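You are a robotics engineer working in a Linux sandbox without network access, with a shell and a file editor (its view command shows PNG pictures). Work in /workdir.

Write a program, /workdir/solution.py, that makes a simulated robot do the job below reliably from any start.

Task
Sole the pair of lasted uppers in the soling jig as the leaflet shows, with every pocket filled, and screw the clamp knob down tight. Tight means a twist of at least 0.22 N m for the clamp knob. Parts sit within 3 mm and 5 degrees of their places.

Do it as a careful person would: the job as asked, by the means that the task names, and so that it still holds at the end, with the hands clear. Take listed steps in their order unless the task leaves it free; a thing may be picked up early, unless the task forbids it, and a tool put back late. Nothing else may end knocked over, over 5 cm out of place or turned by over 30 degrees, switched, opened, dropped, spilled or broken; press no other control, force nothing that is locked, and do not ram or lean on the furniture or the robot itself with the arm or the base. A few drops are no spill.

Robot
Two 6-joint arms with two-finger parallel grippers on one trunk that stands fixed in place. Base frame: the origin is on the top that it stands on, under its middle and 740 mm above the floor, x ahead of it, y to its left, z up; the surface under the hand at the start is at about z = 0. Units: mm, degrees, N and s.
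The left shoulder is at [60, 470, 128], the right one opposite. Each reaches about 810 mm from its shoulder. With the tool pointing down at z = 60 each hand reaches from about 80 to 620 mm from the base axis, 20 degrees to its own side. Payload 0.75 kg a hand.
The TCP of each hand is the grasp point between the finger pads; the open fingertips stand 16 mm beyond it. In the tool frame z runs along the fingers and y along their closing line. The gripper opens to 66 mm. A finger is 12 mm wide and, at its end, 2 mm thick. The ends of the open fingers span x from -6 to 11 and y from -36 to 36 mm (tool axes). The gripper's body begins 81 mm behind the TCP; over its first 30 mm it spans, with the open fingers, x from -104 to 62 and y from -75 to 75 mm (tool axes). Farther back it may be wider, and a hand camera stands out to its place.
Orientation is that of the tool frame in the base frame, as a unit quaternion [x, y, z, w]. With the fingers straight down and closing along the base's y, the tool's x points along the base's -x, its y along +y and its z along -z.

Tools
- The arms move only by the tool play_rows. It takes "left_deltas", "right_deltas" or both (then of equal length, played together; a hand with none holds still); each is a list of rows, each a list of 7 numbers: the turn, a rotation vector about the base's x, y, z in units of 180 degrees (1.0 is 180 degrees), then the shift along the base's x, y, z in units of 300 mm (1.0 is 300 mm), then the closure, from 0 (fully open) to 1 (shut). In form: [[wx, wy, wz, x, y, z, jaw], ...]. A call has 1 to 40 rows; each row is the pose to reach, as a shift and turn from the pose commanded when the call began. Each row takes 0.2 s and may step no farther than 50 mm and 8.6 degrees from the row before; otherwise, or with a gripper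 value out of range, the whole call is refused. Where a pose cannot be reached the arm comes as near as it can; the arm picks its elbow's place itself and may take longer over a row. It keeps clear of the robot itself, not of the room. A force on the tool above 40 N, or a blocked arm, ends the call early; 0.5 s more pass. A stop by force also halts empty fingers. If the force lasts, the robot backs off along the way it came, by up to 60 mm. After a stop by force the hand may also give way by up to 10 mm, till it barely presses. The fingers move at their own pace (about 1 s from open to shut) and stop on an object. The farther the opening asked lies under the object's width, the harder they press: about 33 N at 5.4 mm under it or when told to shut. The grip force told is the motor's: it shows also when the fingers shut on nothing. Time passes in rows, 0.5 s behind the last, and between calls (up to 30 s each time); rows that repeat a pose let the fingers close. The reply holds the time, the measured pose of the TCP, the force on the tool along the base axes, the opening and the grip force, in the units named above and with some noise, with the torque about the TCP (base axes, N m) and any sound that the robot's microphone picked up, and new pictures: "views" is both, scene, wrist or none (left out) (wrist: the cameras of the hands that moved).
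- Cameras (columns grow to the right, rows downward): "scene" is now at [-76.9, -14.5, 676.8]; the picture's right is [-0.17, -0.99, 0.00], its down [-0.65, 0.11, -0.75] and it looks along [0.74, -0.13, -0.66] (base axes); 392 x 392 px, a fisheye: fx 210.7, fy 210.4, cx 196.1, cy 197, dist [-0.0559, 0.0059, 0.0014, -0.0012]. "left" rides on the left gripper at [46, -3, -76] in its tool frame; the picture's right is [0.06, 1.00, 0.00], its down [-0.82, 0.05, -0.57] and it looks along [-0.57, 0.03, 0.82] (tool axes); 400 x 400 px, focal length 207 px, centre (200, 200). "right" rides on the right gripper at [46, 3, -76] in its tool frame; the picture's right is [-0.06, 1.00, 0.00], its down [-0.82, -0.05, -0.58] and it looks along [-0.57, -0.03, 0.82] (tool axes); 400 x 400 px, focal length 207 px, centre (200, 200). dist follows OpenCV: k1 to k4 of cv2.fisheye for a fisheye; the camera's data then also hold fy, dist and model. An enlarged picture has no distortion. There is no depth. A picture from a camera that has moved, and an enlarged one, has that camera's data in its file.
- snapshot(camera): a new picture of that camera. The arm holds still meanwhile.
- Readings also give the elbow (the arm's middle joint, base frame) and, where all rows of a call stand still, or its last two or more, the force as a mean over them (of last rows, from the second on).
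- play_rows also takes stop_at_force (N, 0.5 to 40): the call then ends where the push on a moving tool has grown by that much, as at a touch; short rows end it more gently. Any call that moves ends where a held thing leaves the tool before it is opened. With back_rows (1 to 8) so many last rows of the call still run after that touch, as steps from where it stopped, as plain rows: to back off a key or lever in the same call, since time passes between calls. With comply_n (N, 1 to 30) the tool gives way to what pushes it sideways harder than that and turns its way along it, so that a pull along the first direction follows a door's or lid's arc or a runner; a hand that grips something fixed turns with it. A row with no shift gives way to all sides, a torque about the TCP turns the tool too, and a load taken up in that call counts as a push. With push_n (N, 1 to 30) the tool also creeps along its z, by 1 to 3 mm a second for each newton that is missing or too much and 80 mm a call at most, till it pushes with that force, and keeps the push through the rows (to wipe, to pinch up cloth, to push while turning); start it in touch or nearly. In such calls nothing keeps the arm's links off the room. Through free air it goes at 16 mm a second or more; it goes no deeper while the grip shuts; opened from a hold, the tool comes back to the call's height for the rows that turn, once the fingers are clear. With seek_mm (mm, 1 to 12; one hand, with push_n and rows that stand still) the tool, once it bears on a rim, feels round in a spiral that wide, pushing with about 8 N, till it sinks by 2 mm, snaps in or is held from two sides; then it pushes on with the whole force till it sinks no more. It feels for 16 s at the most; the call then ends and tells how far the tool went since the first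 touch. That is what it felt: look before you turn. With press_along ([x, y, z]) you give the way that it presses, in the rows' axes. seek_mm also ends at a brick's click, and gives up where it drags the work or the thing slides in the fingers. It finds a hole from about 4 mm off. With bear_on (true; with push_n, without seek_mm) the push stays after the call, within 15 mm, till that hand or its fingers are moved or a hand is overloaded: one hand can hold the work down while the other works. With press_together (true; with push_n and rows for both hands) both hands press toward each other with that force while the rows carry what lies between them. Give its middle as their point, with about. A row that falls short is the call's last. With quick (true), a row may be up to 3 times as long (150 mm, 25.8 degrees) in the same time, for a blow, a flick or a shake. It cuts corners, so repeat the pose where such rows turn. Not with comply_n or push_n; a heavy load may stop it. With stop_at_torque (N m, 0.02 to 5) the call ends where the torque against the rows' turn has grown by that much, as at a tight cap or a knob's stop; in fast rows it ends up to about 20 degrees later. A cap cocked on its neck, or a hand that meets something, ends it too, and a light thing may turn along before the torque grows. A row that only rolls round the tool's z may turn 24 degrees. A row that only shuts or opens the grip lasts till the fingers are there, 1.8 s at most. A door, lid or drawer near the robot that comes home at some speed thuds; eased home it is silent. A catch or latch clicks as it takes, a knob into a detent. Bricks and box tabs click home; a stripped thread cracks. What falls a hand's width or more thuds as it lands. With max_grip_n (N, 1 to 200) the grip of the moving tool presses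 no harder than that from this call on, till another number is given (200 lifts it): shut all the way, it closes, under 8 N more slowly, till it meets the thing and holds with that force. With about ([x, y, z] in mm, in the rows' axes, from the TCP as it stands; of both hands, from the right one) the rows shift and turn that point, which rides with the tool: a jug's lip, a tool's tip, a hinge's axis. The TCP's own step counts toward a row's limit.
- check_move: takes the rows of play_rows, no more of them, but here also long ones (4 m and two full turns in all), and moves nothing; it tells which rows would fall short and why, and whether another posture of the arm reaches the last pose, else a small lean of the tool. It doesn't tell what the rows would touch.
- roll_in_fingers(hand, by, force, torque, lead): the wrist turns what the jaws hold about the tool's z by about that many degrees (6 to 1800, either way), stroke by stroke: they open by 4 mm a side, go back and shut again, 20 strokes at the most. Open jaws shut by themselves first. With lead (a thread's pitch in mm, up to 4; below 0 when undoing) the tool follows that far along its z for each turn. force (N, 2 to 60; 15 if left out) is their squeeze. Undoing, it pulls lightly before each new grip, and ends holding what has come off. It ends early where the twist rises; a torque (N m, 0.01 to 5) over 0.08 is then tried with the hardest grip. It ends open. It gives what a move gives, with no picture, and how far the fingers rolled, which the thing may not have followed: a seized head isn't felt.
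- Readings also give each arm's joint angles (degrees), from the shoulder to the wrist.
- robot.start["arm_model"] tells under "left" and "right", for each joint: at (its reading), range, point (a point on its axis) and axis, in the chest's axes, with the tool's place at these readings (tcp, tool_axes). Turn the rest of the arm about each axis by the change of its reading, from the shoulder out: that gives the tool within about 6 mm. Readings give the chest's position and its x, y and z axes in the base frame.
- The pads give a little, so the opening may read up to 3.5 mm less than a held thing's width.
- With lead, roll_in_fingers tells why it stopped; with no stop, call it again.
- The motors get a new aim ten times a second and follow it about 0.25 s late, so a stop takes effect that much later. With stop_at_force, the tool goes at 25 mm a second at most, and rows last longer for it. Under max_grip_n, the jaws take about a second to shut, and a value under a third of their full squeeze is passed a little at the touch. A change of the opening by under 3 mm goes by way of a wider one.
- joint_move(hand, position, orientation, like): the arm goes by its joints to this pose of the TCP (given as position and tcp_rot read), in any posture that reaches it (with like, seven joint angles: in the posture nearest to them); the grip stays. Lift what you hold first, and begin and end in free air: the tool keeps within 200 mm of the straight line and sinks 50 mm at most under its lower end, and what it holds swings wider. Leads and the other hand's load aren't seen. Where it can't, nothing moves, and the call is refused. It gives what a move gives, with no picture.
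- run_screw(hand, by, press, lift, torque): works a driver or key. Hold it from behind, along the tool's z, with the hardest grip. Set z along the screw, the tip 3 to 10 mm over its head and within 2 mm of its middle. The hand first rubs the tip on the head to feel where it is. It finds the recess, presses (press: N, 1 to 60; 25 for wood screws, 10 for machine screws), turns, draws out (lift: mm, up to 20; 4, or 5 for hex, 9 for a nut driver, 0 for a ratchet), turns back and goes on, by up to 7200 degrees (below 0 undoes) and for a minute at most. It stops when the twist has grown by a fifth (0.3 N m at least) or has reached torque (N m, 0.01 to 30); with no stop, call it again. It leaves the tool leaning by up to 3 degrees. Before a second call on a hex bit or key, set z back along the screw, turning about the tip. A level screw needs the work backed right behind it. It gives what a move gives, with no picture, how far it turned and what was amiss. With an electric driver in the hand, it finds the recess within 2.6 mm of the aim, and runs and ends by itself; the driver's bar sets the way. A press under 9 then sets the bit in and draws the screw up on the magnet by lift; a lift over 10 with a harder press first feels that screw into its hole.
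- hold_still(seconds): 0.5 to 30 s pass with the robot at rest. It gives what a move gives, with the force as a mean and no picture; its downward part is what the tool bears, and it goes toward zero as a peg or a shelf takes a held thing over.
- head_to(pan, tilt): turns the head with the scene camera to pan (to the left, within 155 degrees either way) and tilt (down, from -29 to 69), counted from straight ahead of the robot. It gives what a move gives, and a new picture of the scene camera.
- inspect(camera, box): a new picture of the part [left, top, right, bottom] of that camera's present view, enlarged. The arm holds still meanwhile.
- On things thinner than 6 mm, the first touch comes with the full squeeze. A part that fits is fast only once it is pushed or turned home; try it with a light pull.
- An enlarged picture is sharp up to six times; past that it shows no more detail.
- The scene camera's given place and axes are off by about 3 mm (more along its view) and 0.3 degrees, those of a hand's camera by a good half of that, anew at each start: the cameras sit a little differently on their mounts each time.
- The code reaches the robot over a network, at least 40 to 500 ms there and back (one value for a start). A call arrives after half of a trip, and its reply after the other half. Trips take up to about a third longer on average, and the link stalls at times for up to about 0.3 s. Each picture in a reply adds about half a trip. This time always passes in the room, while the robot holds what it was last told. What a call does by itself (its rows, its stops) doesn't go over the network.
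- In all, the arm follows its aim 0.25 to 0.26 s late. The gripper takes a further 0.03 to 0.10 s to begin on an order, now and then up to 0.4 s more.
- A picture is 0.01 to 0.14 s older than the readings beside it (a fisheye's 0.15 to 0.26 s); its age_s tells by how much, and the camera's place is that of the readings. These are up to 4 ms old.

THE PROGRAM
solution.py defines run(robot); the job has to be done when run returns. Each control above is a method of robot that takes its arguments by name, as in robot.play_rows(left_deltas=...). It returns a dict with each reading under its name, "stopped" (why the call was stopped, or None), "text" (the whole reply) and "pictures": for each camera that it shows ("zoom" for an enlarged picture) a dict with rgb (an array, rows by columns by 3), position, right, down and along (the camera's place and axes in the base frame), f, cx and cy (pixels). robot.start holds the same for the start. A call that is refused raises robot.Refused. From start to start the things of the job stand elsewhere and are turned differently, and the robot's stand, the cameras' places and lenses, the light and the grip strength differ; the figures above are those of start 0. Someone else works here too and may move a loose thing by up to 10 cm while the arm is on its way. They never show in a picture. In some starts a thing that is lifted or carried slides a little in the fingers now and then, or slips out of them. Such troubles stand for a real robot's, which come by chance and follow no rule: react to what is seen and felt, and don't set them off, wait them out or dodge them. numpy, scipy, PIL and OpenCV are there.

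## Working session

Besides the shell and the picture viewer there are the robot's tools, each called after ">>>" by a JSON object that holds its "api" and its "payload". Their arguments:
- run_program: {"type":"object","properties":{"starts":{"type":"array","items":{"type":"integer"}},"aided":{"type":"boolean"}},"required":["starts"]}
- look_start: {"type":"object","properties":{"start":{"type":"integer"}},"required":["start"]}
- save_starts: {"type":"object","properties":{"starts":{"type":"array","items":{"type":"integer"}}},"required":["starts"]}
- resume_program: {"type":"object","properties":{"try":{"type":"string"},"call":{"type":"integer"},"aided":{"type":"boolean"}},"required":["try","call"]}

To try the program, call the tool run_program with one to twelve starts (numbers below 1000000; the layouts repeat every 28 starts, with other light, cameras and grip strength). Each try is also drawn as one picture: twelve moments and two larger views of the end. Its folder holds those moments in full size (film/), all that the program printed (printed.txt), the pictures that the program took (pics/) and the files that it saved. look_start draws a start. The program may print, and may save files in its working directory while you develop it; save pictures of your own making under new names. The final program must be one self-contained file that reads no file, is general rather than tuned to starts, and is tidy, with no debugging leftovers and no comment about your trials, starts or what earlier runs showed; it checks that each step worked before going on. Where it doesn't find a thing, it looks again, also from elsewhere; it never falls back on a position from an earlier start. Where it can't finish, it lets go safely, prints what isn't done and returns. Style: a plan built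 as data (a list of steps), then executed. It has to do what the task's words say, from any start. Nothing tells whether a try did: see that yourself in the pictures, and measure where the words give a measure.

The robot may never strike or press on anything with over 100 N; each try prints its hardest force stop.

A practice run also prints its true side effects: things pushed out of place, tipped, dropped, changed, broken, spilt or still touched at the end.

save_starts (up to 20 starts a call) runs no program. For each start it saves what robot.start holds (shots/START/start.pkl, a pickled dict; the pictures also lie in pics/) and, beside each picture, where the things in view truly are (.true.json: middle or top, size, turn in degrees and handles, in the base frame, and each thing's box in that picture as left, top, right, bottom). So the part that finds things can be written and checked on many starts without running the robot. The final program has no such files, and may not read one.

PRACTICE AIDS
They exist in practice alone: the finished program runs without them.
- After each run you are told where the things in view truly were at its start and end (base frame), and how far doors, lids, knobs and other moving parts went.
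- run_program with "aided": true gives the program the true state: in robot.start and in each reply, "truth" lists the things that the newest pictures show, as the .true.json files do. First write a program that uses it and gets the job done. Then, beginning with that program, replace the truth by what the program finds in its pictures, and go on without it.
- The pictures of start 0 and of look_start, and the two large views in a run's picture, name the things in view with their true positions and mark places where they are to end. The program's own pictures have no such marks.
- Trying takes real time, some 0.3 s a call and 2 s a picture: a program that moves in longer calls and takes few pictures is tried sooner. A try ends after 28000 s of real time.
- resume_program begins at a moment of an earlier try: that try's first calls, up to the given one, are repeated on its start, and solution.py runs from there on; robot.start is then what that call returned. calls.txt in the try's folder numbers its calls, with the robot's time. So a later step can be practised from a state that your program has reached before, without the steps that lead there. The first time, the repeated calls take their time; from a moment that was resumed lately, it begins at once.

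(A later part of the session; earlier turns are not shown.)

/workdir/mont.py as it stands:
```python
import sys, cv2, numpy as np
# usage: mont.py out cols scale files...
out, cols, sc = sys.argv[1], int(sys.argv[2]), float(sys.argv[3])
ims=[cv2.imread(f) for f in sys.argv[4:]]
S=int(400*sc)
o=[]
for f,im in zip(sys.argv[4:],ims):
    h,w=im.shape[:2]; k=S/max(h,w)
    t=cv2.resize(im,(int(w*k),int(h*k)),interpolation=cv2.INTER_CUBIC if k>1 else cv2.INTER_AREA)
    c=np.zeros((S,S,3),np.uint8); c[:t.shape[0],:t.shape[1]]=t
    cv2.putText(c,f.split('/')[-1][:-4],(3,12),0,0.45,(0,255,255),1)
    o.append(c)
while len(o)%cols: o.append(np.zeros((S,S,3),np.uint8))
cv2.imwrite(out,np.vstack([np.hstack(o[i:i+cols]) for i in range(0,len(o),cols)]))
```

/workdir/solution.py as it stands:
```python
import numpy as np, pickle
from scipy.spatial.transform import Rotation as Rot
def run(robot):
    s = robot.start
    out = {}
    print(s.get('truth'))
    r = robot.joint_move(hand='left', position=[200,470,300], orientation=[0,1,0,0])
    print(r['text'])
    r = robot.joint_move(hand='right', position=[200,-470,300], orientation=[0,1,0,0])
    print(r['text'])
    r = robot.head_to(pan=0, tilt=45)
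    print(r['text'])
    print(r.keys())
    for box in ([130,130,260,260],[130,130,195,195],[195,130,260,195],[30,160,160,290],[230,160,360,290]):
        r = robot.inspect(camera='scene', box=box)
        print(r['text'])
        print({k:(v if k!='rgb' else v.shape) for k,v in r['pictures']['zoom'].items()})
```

View /tmp/m.png

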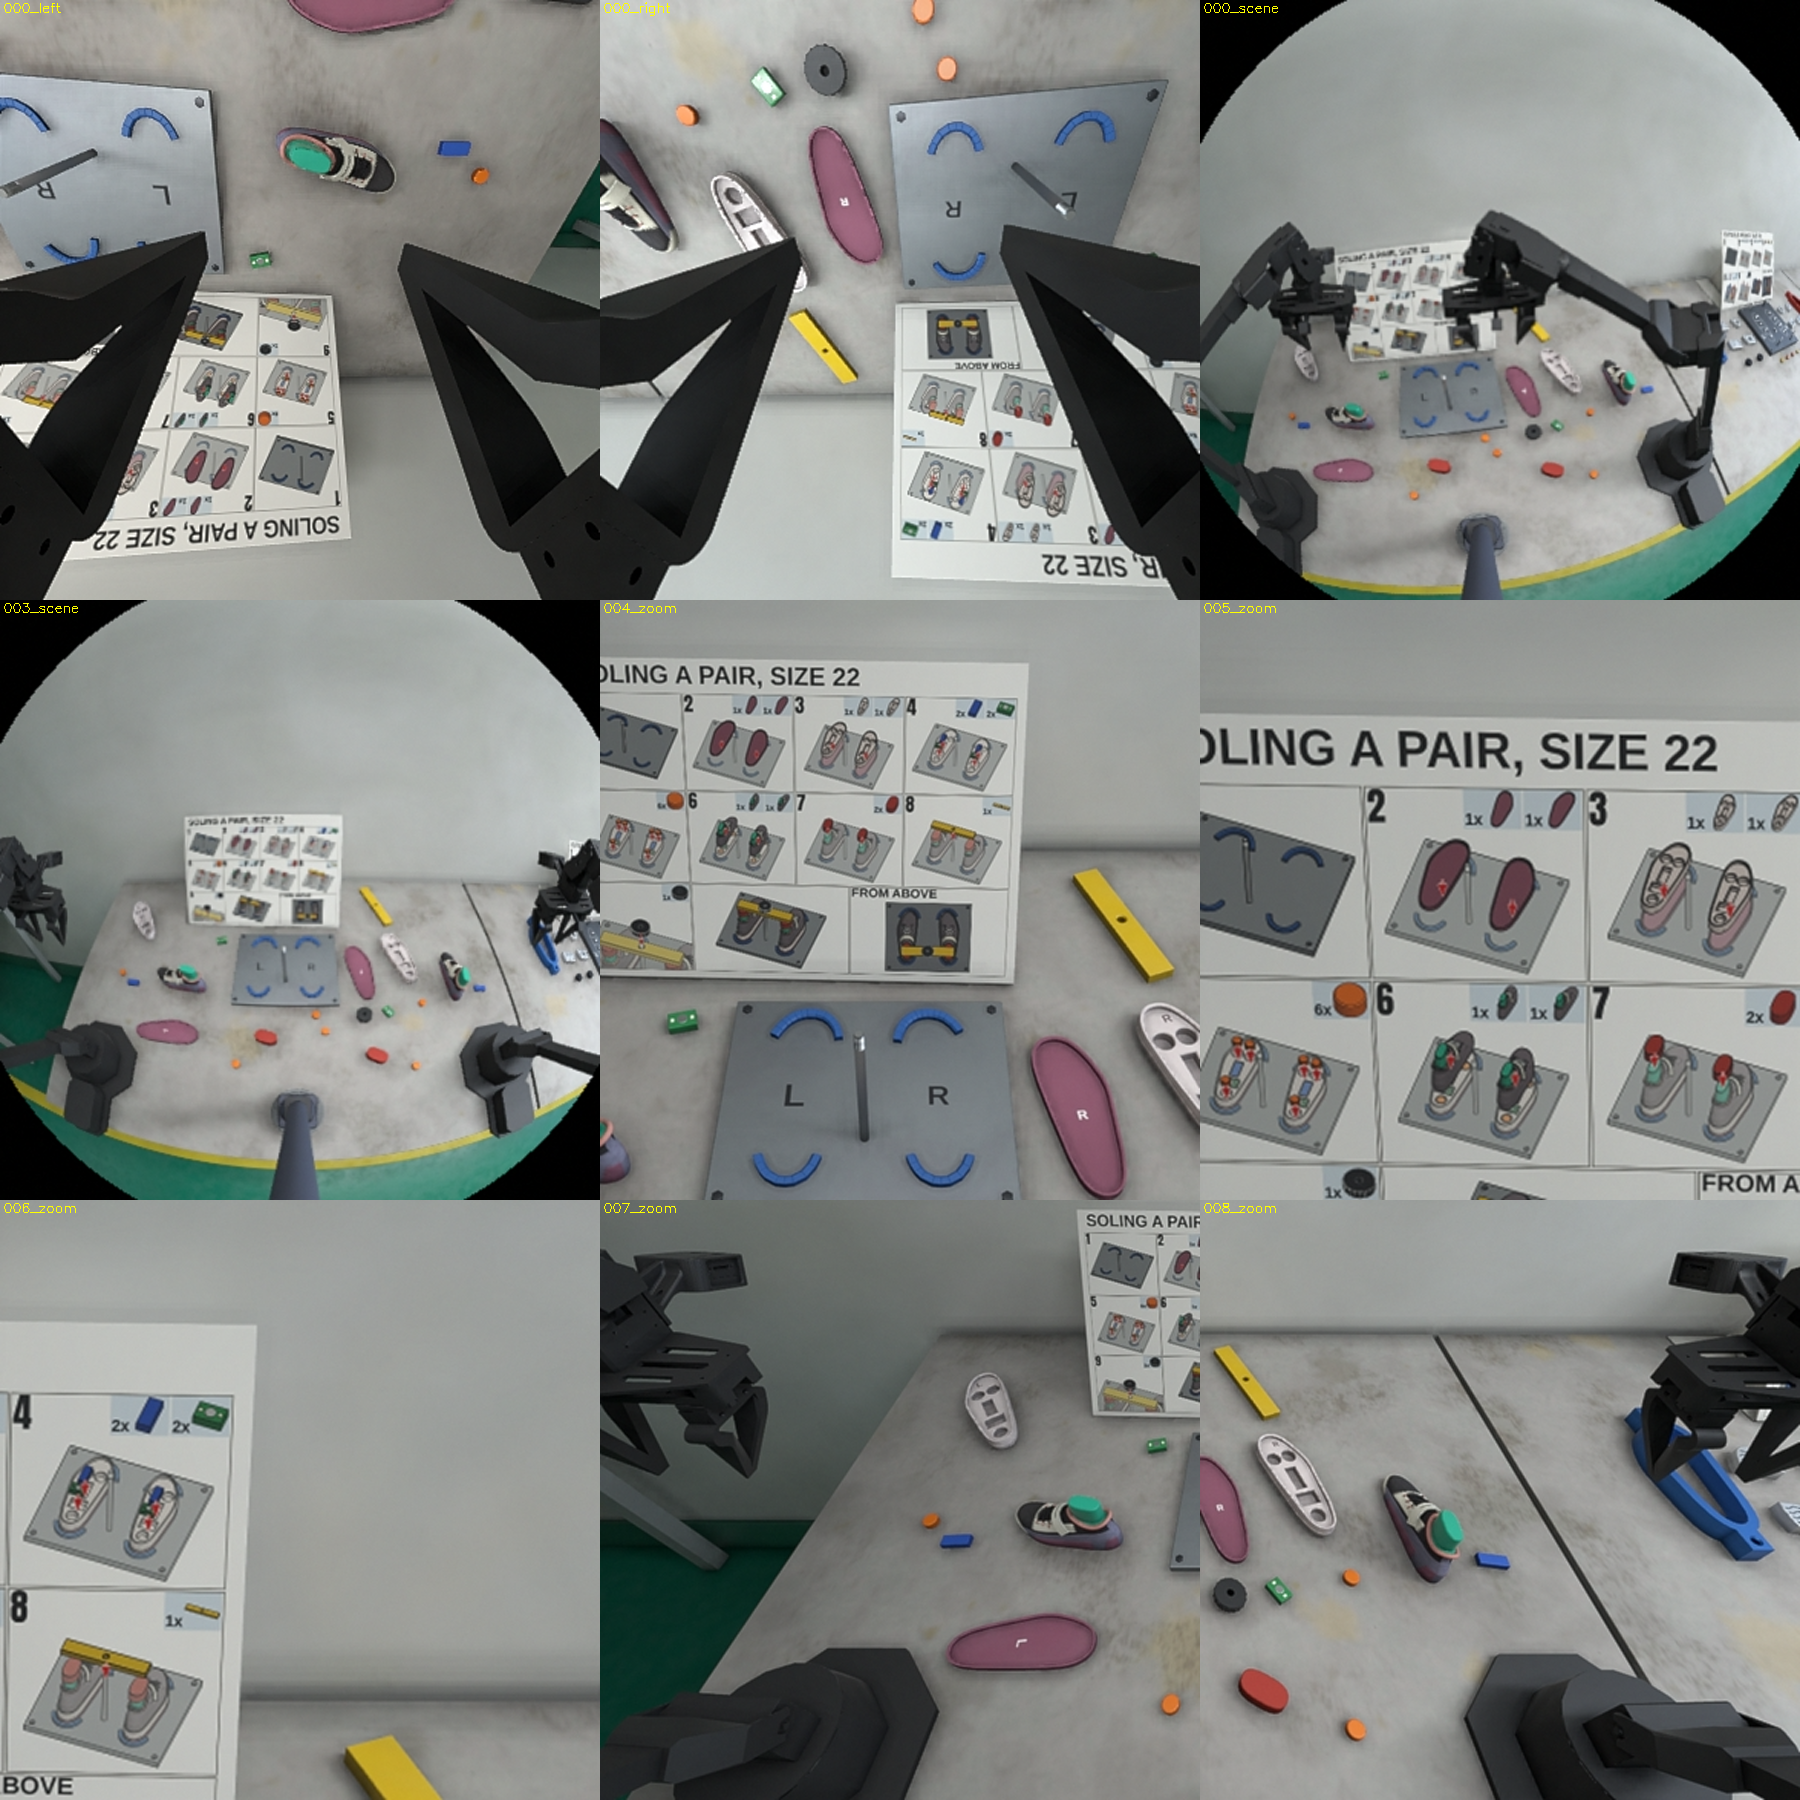

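View /workdir/runs/003_start0/film.png

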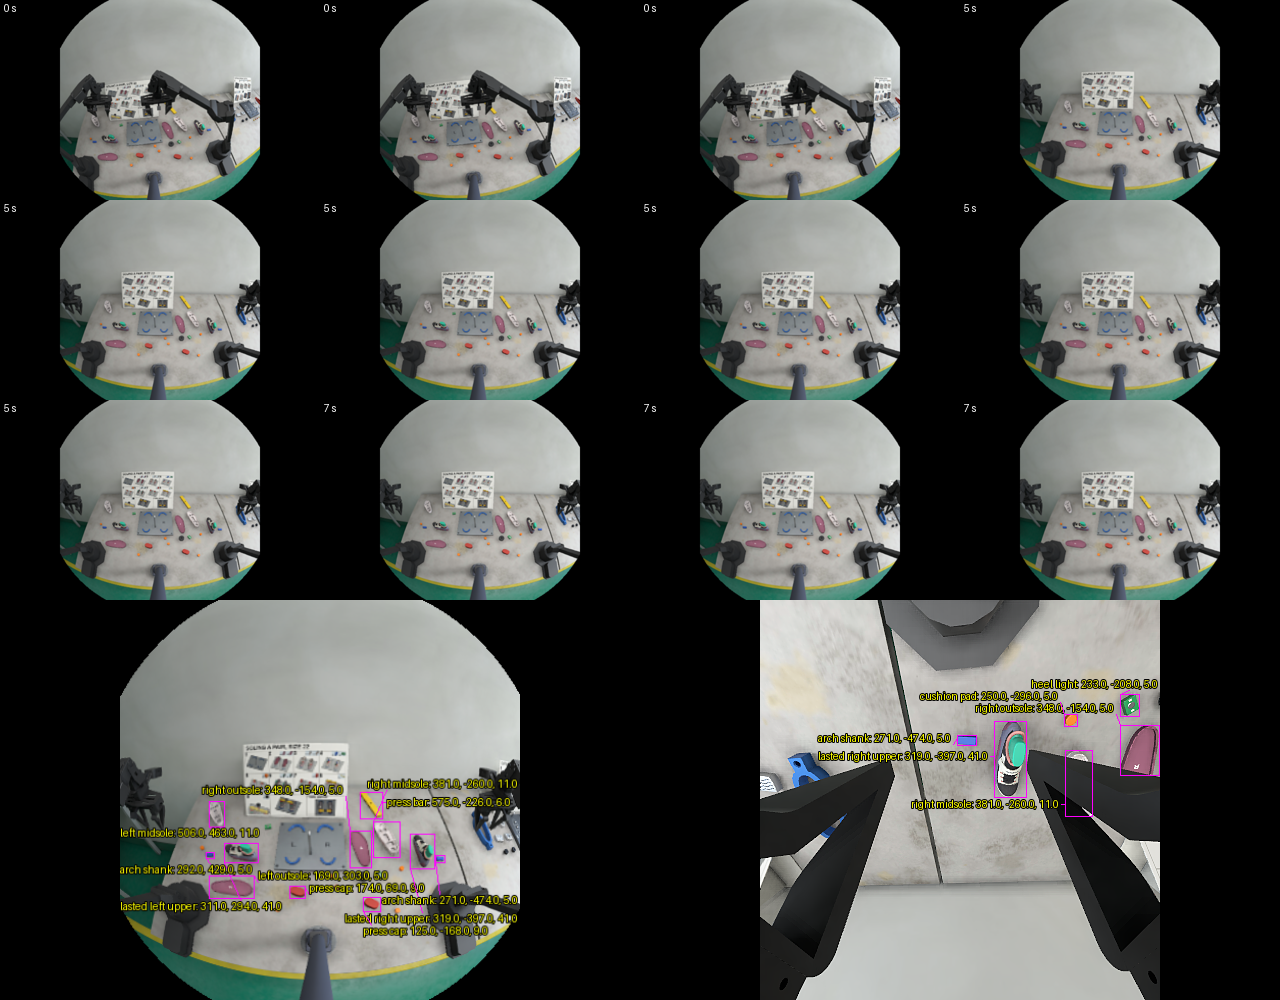

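```bash
cd /workdir; python3 - <<'EOF'
import json,collections,numpy as np
A=collections.defaultdict(list)
for s in range(20):
    t=json.load(open(f'shots/{s}/pics/000_scene.true.json'))['things']
    for x in t: A[x['name']].append((s,*x['centre'],x['yaw'],tuple(x['size']),[k for k in x if k not in('name','centre','size','yaw','tilt','foot_top_z','box')],x['tilt']))
for k,v in A.items():
    a=np.array([x[1:5] for x in v])
    print(k,len(v),set(x[5] for x in v),a.min(0),a.max(0),set(sum([x[6] for x in v],[])),set(x[7] for x in v))
    if 'pad' not in k: print('   ',' '.join(f'{x[0]}:({x[1]:.0f},{x[2]:.0f},{x[4]:.0f})' for x in v))
EOF
```

```text
left outsole 20 {(159.0, 61.0, 9.0)} [169.  86.   5. -84.] [451. 303.   5. 180.] set() {0}
    0:(169,303,-84) 1:(437,174,0) 2:(357,174,-10) 3:(418,160,174) 4:(305,215,3) 5:(432,189,2) 6:(442,165,6) 7:(328,239,172) 8:(427,170,1) 9:(441,173,7) 10:(343,159,1) 11:(396,86,180) 12:(422,166,-6) 13:(441,166,-6) 14:(264,153,167) 15:(380,157,2) 16:(369,214,-1) 17:(387,224,0) 18:(448,156,-6) 19:(451,165,-7)
left midsole 20 {(159.0, 60.0, 23.0)} [ 145.  204.   11. -177.] [617. 463.  11. 180.] set() {0}
    0:(506,463,36) 1:(450,265,6) 2:(524,284,-8) 3:(552,296,150) 4:(518,320,7) 5:(448,334,-3) 6:(569,321,-75) 7:(397,326,0) 8:(550,259,-2) 9:(447,291,0) 10:(266,308,180) 11:(494,204,168) 12:(161,279,-90) 13:(145,333,-150) 14:(471,277,-21) 15:(538,305,163) 16:(529,328,87) 17:(322,319,-177) 18:(437,323,-29) 19:(617,295,20)
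lasted left upper 19 {(151.0, 51.0, 82.0)} [ 203.  230.   41. -171.] [634. 507.  41. 179.] set() {0}
    0:(311,294,77) 1:(526,411,-76) 2:(535,419,123) 3:(437,443,-11) 4:(441,485,55) 5:(502,467,148) 6:(279,453,140) 7:(497,429,18) 8:(478,364,-11) 10:(411,448,68) 11:(287,230,-100) 12:(498,326,57) 13:(610,380,90) 14:(203,326,179) 15:(385,471,130) 16:(244,507,-171) 17:(578,414,81) 18:(634,426,37) 19:(443,443,98)
cushion pad 81 {(18.0, 18.0, 10.0)} [ 150. -474.    5. -180.] [585. 477.   5. 179.] set() {0}
heel light 33 {(18.0, 26.0, 10.0)} [  25. -478.    5. -170.] [571. 522.   5. 178.] set() {0}
    0:(445,204,13) 0:(233,-208,122) 1:(199,309,-7) 1:(150,-381,67) 2:(196,339,-18) 3:(275,129,158) 3:(284,-455,89) 4:(206,419,-94) 5:(266,137,117) 5:(179,-344,28) 6:(364,275,-159) 6:(230,-456,-170) 7:(335,522,79) 7:(365,-385,-163) 8:(398,445,-96) 9:(181,334,-146) 9:(347,-323,-93) 10:(193,42,-170) 11:(233,-27,132) 11:(25,-305,-88) 12:(395,246,160) 12:(273,-203,178) 13:(550,381,66) 14:(140,180,-89) 14:(571,-478,26) 15:(243,-61,40) 15:(168,-266,80) 16:(257,313,98) 17:(345,450,117) 17:(188,-103,145) 18:(219,456,-35) 18:(559,-274,116) 19:(236,-1,30)
arch shank 31 {(34.0, 14.0, 10.0)} [  48. -474.    5. -175.] [695. 484.   5. 180.] set() {0}
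    0:(292,429,92) 0:(271,-474,-98) 1:(328,321,180) 1:(695,-295,-70) 2:(316,310,154) 2:(311,-249,-56) 3:(252,13,-132) 4:(260,398,26) 5:(352,399,174) 6:(423,484,-24) 6:(169,-336,-163) 7:(131,188,-92) 8:(134,279,-172) 8:(263,-85,-27) 10:(109,-357,92) 11:(81,201,92) 11:(48,-199,139) 12:(292,192,-127) 13:(374,332,152) 13:(118,-181,-113) 14:(396,185,-175) 15:(199,214,107) 15:(284,-399,89) 16:(266,399,149) 16:(191,-351,47) 17:(259,423,121) 17:(98,-319,-113) 18:(281,226,0) 18:(499,-287,152) 19:(340,466,-133) 19:(367,-157,-17)
press cap 38 {(49.0, 28.0, 18.0)} [  52. -475.    9. -178.] [371. 350.   9. 176.] set() {0}
    0:(174,69,-106) 0:(125,-168,60) 1:(162,135,4) 1:(296,254,-125) 2:(133,100,84) 2:(213,115,135) 3:(329,248,-133) 3:(371,-411,-28) 4:(192,-54,90) 4:(215,-140,-149) 5:(267,345,155) 5:(155,-60,-33) 6:(231,272,103) 6:(296,-303,-65) 7:(148,302,-154) 7:(221,-172,-164) 8:(156,83,-51) 8:(262,115,176) 9:(112,167,-66) 9:(295,-302,98) 10:(157,188,-144) 10:(53,-327,-147) 11:(52,107,26) 11:(260,-475,24) 12:(246,263,108) 12:(115,92,122) 13:(220,-59,5) 13:(272,-199,-54) 14:(324,350,104) 15:(359,258,-123) 15:(198,-334,-51) 16:(237,203,83) 16:(65,-217,-94) 17:(95,299,-17) 17:(102,-175,-178) 18:(184,180,154) 19:(93,179,110) 19:(258,-322,-101)
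right outsole 20 {(160.0, 61.0, 9.0)} [ 292. -432.    5. -178.] [ 629. -154.    5.  171.] set() {0}
    0:(348,-154,8) 1:(375,-211,-16) 2:(437,-202,7) 3:(361,-235,22) 4:(345,-178,0) 5:(412,-210,-178) 6:(431,-220,-6) 7:(367,-194,-2) 8:(432,-242,-5) 9:(449,-197,3) 10:(292,-214,171) 11:(381,-243,1) 12:(399,-200,3) 13:(629,-354,112) 14:(344,-217,-1) 15:(437,-214,0) 16:(339,-169,-4) 17:(304,-432,150) 18:(436,-219,2) 19:(436,-216,0)
right midsole 20 {(159.0, 60.0, 23.0)} [ 164. -452.   11. -136.] [ 660. -223.   11.   89.] set() {0}
    0:(381,-260,15) 1:(455,-340,-9) 2:(620,-347,-136) 3:(505,-372,2) 4:(361,-289,5) 5:(574,-318,17) 6:(444,-309,-1) 7:(390,-280,-2) 8:(511,-452,-90) 9:(486,-371,89) 10:(556,-372,71) 11:(354,-344,4) 12:(415,-298,-7) 13:(431,-285,2) 14:(417,-313,-1) 15:(425,-305,-4) 16:(400,-293,16) 17:(336,-223,9) 18:(164,-276,-74) 19:(660,-447,74)
lasted right upper 20 {(151.0, 51.0, 82.0)} [  89. -521.   41. -173.] [ 580. -291.   41.  177.] set() {0}
    0:(319,-397,-4) 1:(383,-440,10) 2:(448,-307,-173) 3:(89,-291,177) 4:(315,-445,-66) 5:(423,-505,-45) 6:(482,-509,35) 7:(204,-416,159) 8:(274,-463,-66) 9:(288,-469,-57) 10:(277,-498,-86) 11:(459,-521,108) 12:(342,-488,76) 13:(490,-456,69) 14:(183,-317,158) 15:(461,-445,128) 16:(314,-422,20) 17:(580,-304,-18) 18:(415,-370,168) 19:(447,-321,8)
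press bar 10 {(156.0, 28.0, 12.0)} [ 398. -523.    6. -175.] [ 662. -279.    6.  112.] set() {0}
    1:(560,-499,-175) 2:(436,-510,-11) 3:(662,-330,-89) 4:(609,-279,89) 9:(612,-371,-105) 10:(398,-447,109) 11:(591,-434,-39) 16:(592,-327,112) 17:(519,-458,-119) 19:(507,-523,-131)
clamp knob 5 {(36.0, 36.0, 18.0)} [ 107. -136.    9.  -82.] [258. 339.   9. 174.] set() {0}
    4:(130,339,-82) 9:(258,-136,174) 10:(138,116,-62) 16:(107,179,56) 19:(231,155,-29)
soling leaflet 2 {(420.0, 193.0, 265.0)} [547. -18. 133. -91.] [589.   4. 133. -91.] set() {0}
    10:(547,-18,-91) 16:(589,4,-91)
```

```bash
cd /workdir; for i in $(seq 0 19); do cp shots/$i/pics/000_scene.png /tmp/s$i.png; done; python3 mont.py /tmp/m.png 5 1.0 $(for i in $(seq 0 19); do echo /tmp/s$i.png; done); python3 - <<'EOF'
import pickle
for s in range(20):
    d=pickle.load(open(f'/workdir/shots/{s}/start.pkl','rb'))
    print(s,d['left_position'],d['right_position'],d['head pan, tilt'],d['chest position'],d['arm_model']['left']['point'][1],d['pictures']['scene']['f'],d['pictures']['left']['f'],d['pictures']['right']['f'],d['left_finger_gap'])
EOF
```

```text
0 [283.1, 213.5, 308.6] [281.2, -73.0, 281.0] [-9.9, 41.0] [0.1, -0.1, 128.0] [60.0, 470.0, 0.0] 210.7 207.0 207.0 65.9
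1 [267.8, 112.6, 304.8] [323.8, -145.2, 281.8] [3.9, 61.7] [-0.1, 0.1, 127.9] [60.0, 470.0, 0.0] 210.7 207.0 207.0 65.9
2 [282.2, 68.9, 280.3] [300.4, -187.3, 282.2] [-2.3, 68.8] [-0.1, -0.2, 128.0] [60.0, 470.0, 0.0] 210.7 207.0 207.0 66.1
3 [309.0, 174.4, 281.6] [270.3, -104.5, 281.1] [10.9, 68.8] [-0.0, 0.1, 128.0] [60.0, 470.0, 0.0] 210.7 207.0 207.0 66.0
4 [311.6, 169.1, 281.2] [276.3, -88.6, 280.6] [-13.0, 61.9] [-0.0, -0.0, 128.1] [60.0, 470.0, 0.0] 210.7 207.0 207.0 66.0
5 [302.1, 185.9, 309.7] [275.5, -92.2, 281.4] [-1.5, 56.4] [-0.1, 0.2, 128.0] [60.0, 470.0, 0.0] 210.7 207.0 207.0 65.7
6 [268.7, 108.9, 306.8] [305.9, -180.3, 282.3] [-3.8, 68.8] [-0.0, -0.1, 128.0] [60.0, 470.0, 0.0] 210.7 207.0 207.0 66.0
7 [312.3, 168.1, 281.0] [284.2, -58.2, 280.2] [-0.4, 68.8] [0.1, 0.1, 128.1] [60.0, 470.0, 0.0] 210.7 207.0 207.0 66.1
8 [292.3, 201.1, 282.4] [287.2, -42.5, 279.8] [-5.5, 64.7] [0.0, -0.1, 128.0] [60.0, 470.0, 0.0] 210.7 207.0 207.0 66.0
9 [287.6, 39.7, 280.6] [288.7, -205.6, 282.3] [1.6, 68.8] [0.1, 0.0, 128.0] [60.0, 470.0, 0.0] 210.7 207.0 207.0 65.9
10 [313.4, 166.4, 282.3] [269.8, -106.6, 313.8] [6.9, 61.5] [-0.1, -0.1, 127.9] [60.0, 470.0, 0.0] 210.7 207.0 207.0 66.1
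11 [326.6, 137.6, 280.8] [311.4, -169.2, 282.1] [-8.5, 67.2] [0.1, 0.1, 128.0] [60.0, 470.0, 0.0] 210.7 207.0 207.0 66.0
12 [275.9, 90.1, 281.3] [328.5, -133.2, 281.4] [-24.4, 50.5] [0.1, 0.0, 127.9] [60.0, 470.0, 0.0] 210.7 207.0 207.0 65.8
13 [280.3, 75.3, 300.9] [288.6, -204.8, 282.1] [14.1, 68.8] [-0.0, 0.1, 128.0] [60.0, 470.0, 0.0] 210.7 207.0 207.0 66.0
14 [288.5, 206.2, 317.7] [277.0, -89.3, 282.0] [-14.9, 60.0] [0.0, -0.1, 127.9] [60.0, 470.0, 0.0] 210.7 207.0 207.0 65.8
15 [282.9, 64.8, 280.7] [299.4, -189.0, 282.3] [10.0, 55.8] [-0.1, 0.3, 128.1] [60.0, 470.0, 0.0] 210.7 207.0 207.0 65.8
16 [309.7, 172.7, 281.8] [280.7, -73.5, 280.3] [4.9, 57.7] [-0.0, -0.1, 128.1] [60.0, 470.0, 0.0] 210.7 207.0 207.0 66.0
17 [308.9, 283.1, 282.7] [300.2, -470.0, 326.1] [0.3, 48.1] [0.1, -0.0, 128.0] [60.0, 470.0, 0.0] 210.7 207.0 207.0 66.2
18 [257.5, 133.6, 318.1] [326.4, -138.4, 280.7] [10.1, 47.5] [-0.0, 0.1, 127.9] [60.0, 470.0, 0.0] 210.7 207.0 207.0 66.2
19 [304.5, 181.4, 282.4] [277.2, -85.9, 281.0] [-12.8, 58.8] [0.1, -0.1, 128.0] [60.0, 470.0, 0.0] 210.7 207.0 207.0 65.9
```

View /tmp/m.png

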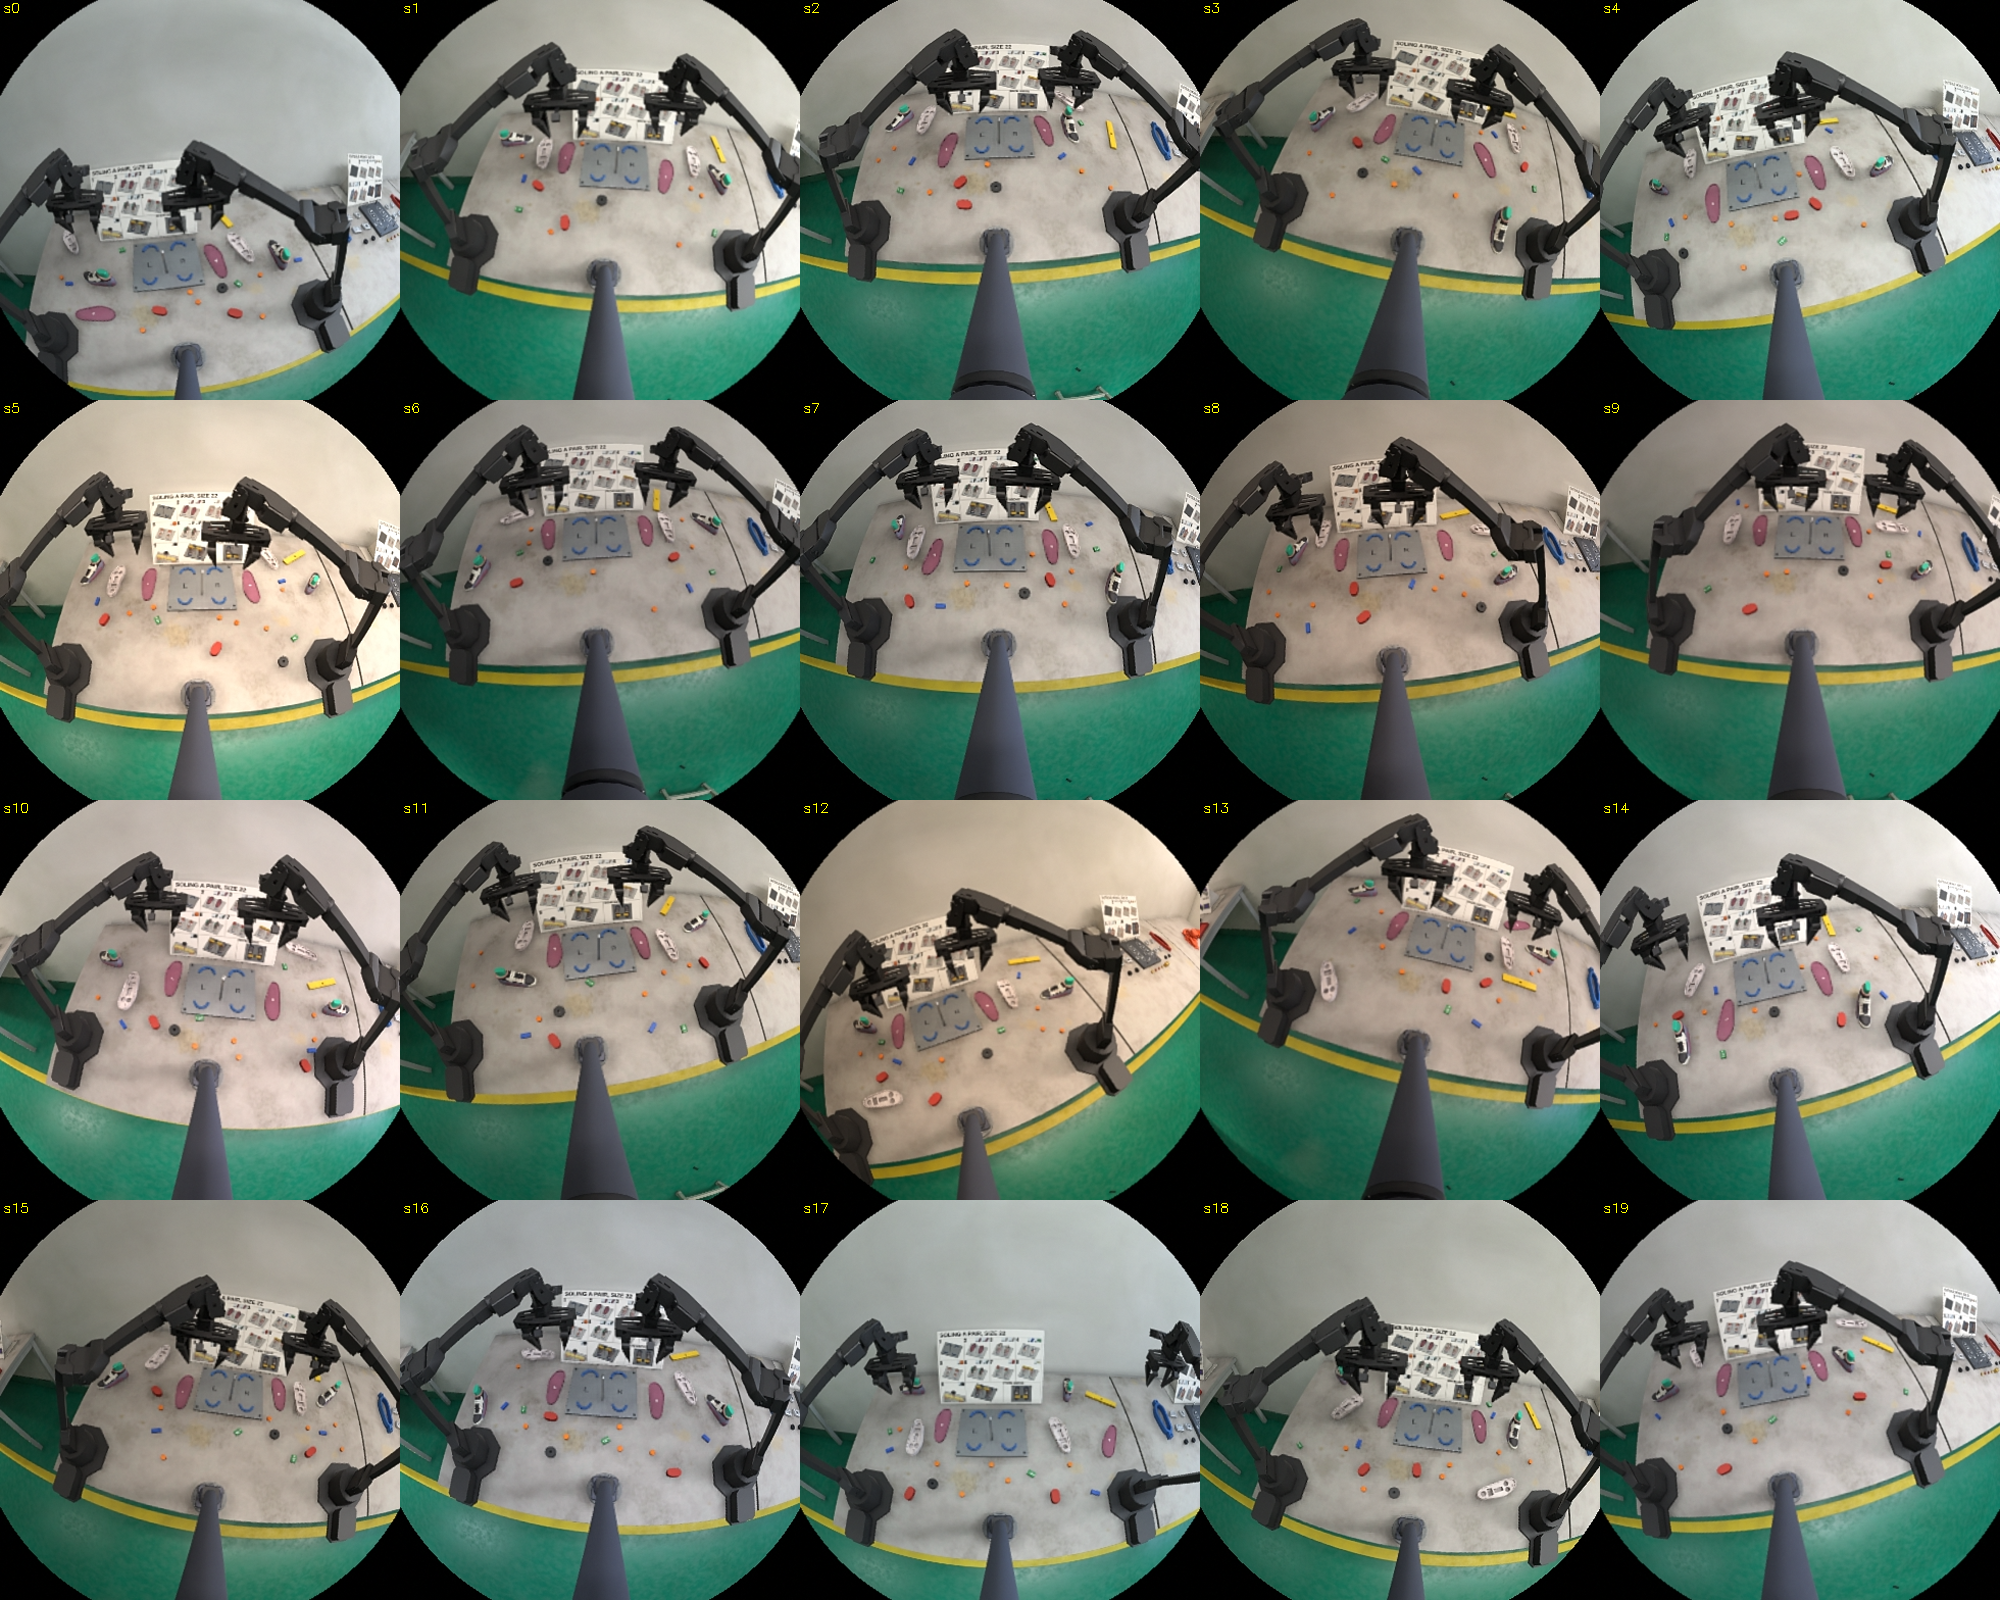

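```bash
cd /workdir; cat > explib.py <<'EOF'
import numpy as np, pickle, time
from scipy.spatial.transform import Rotation as Rot
DOWN = np.diag([-1.,1.,-1.])
def Rz(d): return Rot.from_euler('z',d,degrees=True).as_matrix()
def Ry(d): return Rot.from_euler('y',d,degrees=True).as_matrix()
def Rx(d): return Rot.from_euler('x',d,degrees=True).as_matrix()
class X:
    def __init__(s,robot):
        s.r=robot; s.last=robot.start; s.log=[]
        s.cmd={h:(np.array(s.last[h+'_position']),Rot.from_quat(s.last[h+'_tcp_rot']).as_matrix()) for h in('left','right')}
        s.jaw={'left':0,'right':0}
    def rec(s,tag,r,**k):
        s.last=r; d=dict(r); d['tag']=tag; d['cmd']=dict(s.cmd); d.update(k); s.log.append(d); return r
    def jm(s,h,p,R,tag='jm'):
        r=s.r.joint_move(hand=h,position=[float(v) for v in p],orientation=Rot.from_matrix(R).as_quat().tolist())
        s.cmd[h]=(np.array(p,float),R); return s.rec(tag,r)
    def mv(s,h,p,R=None,jaw=None,step=40,hold=0,tag='mv',**k):
        p0,R0=s.cmd[h]; R=R0 if R is None else R
        if jaw is not None: s.jaw[h]=jaw
        d=np.array(p,float)-p0; w=Rot.from_matrix(R@R0.T).as_rotvec(degrees=True)
        n=int(max(1,np.ceil(np.linalg.norm(d)/step),np.ceil(np.linalg.norm(w)/8)))
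        rows=[[*(w*i/n/180),*(d*i/n/300),s.jaw[h]] for i in range(1,n+1)]
        rows+=[rows[-1]]*hold
        r=s.r.play_rows(**{h+'_deltas':[[float(v) for v in x] for x in rows]},**k)
        s.cmd[h]=(np.array(p,float),R); return s.rec(tag,r)
    def snap(s,c,tag='snap'): return s.rec(tag,s.r.snapshot(camera=c))
    def zoom(s,c,box,tag='zoom'): return s.rec(tag,s.r.inspect(camera=c,box=[int(b) for b in box]),cam=c,box=box)
    def save(s): pickle.dump(s.log,open('log.pkl','wb'))
def proj(c,P):
    d=np.atleast_2d(P)-c['position']; q=d@np.array([c['right'],c['down'],c['along']]).T
    if c.get('model')=='fisheye':
        r=np.hypot(q[:,0],q[:,1]); t=np.arctan2(r,q[:,2]); k=c['dist']
        td=t*(1+k[0]*t**2+k[1]*t**4+k[2]*t**6+k[3]*t**8)
        return np.c_[c['cx']+c['f']*td*q[:,0]/r,c['cy']+c['fy']*td*q[:,1]/r]
    return np.c_[c['cx']+c['f']*q[:,0]/q[:,2],c['cy']+c['f']*q[:,1]/q[:,2]]
EOF
cat explib.py > solution.py; cat >> solution.py <<'EOF'
def run(robot):
    x=X(robot)
    x.jm('left',[200,470,300],DOWN); x.jm('right',[200,-470,300],DOWN)
    r=x.rec('head',robot.head_to(pan=3,tilt=35)); c=r['pictures']['scene']
    # leaflet
    for cx in (160,196,232):
        for cy in (205,235):
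            x.zoom('scene',[cx-30,cy-30,cx+30,cy+30],tag='leaf')
    r=x.rec('head',robot.head_to(pan=3,tilt=57)); c=r['pictures']['scene']
    u,v=proj(c,[360,30,10])[0]
    x.zoom('scene',[u-45,v-45,u+45,v+45],tag='jig')
    # wrist views of jig
    for p,R in (([350,30,220],Ry(30)@DOWN),([330,60,200],DOWN),([300,80,80],DOWN),([380,90,60],DOWN)):
        x.jm('left',[300,150,250],DOWN)
        r=x.mv('left',p,R,hold=2,views='wrist',tag='jigw'); print(r['text'])
    x.mv('left',[300,150,250],DOWN)
    x.jm('left',[200,470,300],DOWN)
    x.save()
EOF
```

```text
(no output)
```

>>> {"api": "run_program", "payload": {"starts": [0]}}

```text
start 0: the program ran to its end; ended at 29 s after 21 calls; force stops 0; side effects: none; picture: runs/004_start0/film.png
truly, at the start (base frame, mm): left outsole middle [169.0, 303.0, 5.0], turned -84.0 degrees; left midsole middle [506.0, 463.0, 11.0], turned 36.0 degrees; lasted left upper middle [311.0, 294.0, 41.0], turned 77.0 degrees; cushion pad middle [191.0, -60.0, 5.0], turned -138.0 degrees; cushion pad middle [321.0, 474.0, 5.0], turned -79.0 degrees; heel light middle [445.0, 204.0, 5.0], turned 13.0 degrees; arch shank middle [292.0, 429.0, 5.0], turned 92.0 degrees; press cap middle [174.0, 69.0, 9.0], turned -106.0 degrees; right outsole middle [348.0, -154.0, 5.0], turned 8.0 degrees; right midsole middle [381.0, -260.0, 11.0], turned 15.0 degrees; lasted right upper middle [319.0, -397.0, 41.0], turned -4.0 degrees; cushion pad middle [232.0, -40.0, 5.0], turned -152.0 degrees; cushion pad middle [250.0, -296.0, 5.0], turned 46.0 degrees; heel light middle [233.0, -208.0, 5.0], turned 122.0 degrees; arch shank middle [271.0, -474.0, 5.0], turned -98.0 degrees; press cap middle [125.0, -168.0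, 9.0], turned 60.0 degrees
truly, at the end (base frame, mm): left outsole middle [169.0, 303.0, 5.0], turned -84.0 degrees; left midsole middle [506.0, 463.0, 11.0], turned 36.0 degrees; lasted left upper middle [311.0, 294.0, 41.0], turned 77.0 degrees; cushion pad middle [191.0, -60.0, 5.0], turned -138.0 degrees; heel light middle [445.0, 204.0, 5.0], turned 13.0 degrees; press cap middle [174.0, 69.0, 9.0], turned -106.0 degrees; right outsole middle [348.0, -154.0, 5.0], turned 8.0 degrees; right midsole middle [381.0, -260.0, 11.0], turned 15.0 degrees; lasted right upper middle [319.0, -397.0, 41.0], turned -4.0 degrees; cushion pad middle [232.0, -40.0, 5.0], turned -152.0 degrees; cushion pad middle [250.0, -296.0, 5.0], turned 46.0 degrees; heel light middle [233.0, -208.0, 5.0], turned 122.0 degrees; arch shank middle [271.0, -474.0, 5.0], turned -98.0 degrees; press cap middle [125.0, -168.0, 9.0], turned 60.0 degrees; press bar middle [575.0, -226.0, 6.0], turned -160.0 degrees; clamp knob middle [225.0, -148.0, 9.0], turned 78.0 degrees
e: [-9.9, 15.9, -7.2]
left_mean force: [-9.0, 14.26, -6.8]
left_torque: [-0.24, -0.11, -0.02]
left_finger_gap: 65.9
left_finger_force: 0.0
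left_joint angles: [56.2, 27.8, 0.0, 57.0, 0.1, 96.4, 56.0]
left_elbow: [169.5, 309.8, 365.6]
right_position: [201.1, -469.5, 297.6]
right_tcp_rot: [0.003, 1.0, 0.001, -0.009]
right_wrist_force: [0.9, 1.2, 0.4]
right_mean force: [0.38, 0.47, 0.28]
right_torque: [-0.01, -0.04, -0.02]
right_finger_gap: 66.0
right_finger_force: 0.0
right_joint angles: [0.0, -38.3, 0.0, 109.5, 0.1, 109.9, 0.3]
right_elbow: [-79.2, -470.3, 400.4]
left joints allow a turn about the tool's z of: [230.0, -110.0]
chest position: [0.1, -0.1, 128.0]
chest axes: [[1.0, 0.0, 0.0], [0.0, 1.0, 0.0], [0.0, 0.0, 1.0]]
head pan, tilt: [3.0, 57.1]
clock: 21.1
left_position: [305.9, 87.6, 95.0]
left_tcp_rot: [0.001, 1.0, -0.001, 0.005]
left_wrist_force: [-5.5, 20.6, 21.6]
left_mean force: [-5.02, 18.41, 19.29]
left_torque: [-2.15, -0.28, -0.34]
left_finger_gap: 61.9
left_finger_force: 0.0
left_joint angles: [57.5, 21.8, 0.0, 85.6, -0.4, 72.2, 57.5]
left_elbow: [148.2, 330.2, 382.5]
right_position: [200.8, -469.6, 297.6]
right_tcp_rot: [0.003, 1.0, 0.001, -0.009]
right_wrist_force: [-0.1, 0.3, 0.4]
right_mean force: [0.56, 0.46, 0.02]
right_torque: [-0.01, -0.04, 0.02]
right_finger_gap: 66.0
right_finger_force: 0.1
right_joint angles: [0.0, -38.3, 0.0, 109.5, 0.1, 109.9, 0.3]
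right_elbow: [-79.2, -470.3, 400.4]
left joints allow a turn about the tool's z of: [230.0, -110.0]
chest position: [0.1, -0.1, 128.0]
chest axes: [[1.0, 0.0, 0.0002], [0.0, 1.0, -0.0001], [-0.0002, 0.0001, 1.0]]
head pan, tilt: [3.0, 57.1]
clock: 25.0
left_position: [374.7, 93.7, 53.7]
left_tcp_rot: [0.001, 1.0, 0.01, -0.007]
left_wrist_force: [-9.9, 11.3, -0.1]
left_mean force: [-9.51, 10.89, -0.42]
left_torque: [0.16, 0.14, 0.03]
left_finger_gap: 66.2
left_finger_force: 0.0
left_joint angles: [50.1, 32.5, 0.0, 76.2, -0.1, 72.8, 50.1]
left_elbow: [197.5, 309.4, 351.3]
right_position: [200.8, -469.6, 297.6]
right_tcp_rot: [0.003, 1.0, 0.001, -0.009]
right_wrist_force: [1.2, -0.2, 0.5]
right_mean force: [0.28, 0.13, 0.01]
right_torque: [0.0, -0.02, -0.01]
right_finger_gap: 66.0
right_finger_force: 0.2
right_joint angles: [0.0, -38.3, 0.0, 109.5, 0.1, 109.9, 0.3]
right_elbow: [-79.2, -470.3, 400.4]
left joints allow a turn about the tool's z of: [220.0, -120.0]
chest position: [0.1, -0.1, 128.0]
chest axes: [[1.0, 0.0, 0.0], [0.0, 1.0, 0.0], [0.0, 0.0, 1.0]]
head pan, tilt: [3.0, 57.1]
```

```bash
cd /workdir; ls runs/004_start0 runs/004_start0/pics | grep -v json
```

```text
runs/004_start0:
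calls.txt
film
film.png
log.pkl
pics
printed.txt
solution.py

runs/004_start0/pics:
000_left.png
000_right.png
000_scene.png
003_scene.png
004_zoom.png
005_zoom.png
006_zoom.png
007_zoom.png
008_zoom.png
009_zoom.png
010_scene.png
011_zoom.png
013_left.png
016_left.png
018_left.png
021_left.png
```

```bash
cd /workdir; P=runs/004_start0/pics; python3 mont.py /tmp/m.png 3 1.6 $P/00[4-9]_zoom.png; python3 mont.py /tmp/m2.png 3 1.6 $P/011_zoom.png $P/01[368]_left.png $P/021_left.png runs/004_start0/film/08*
```

```text
(no output)
```

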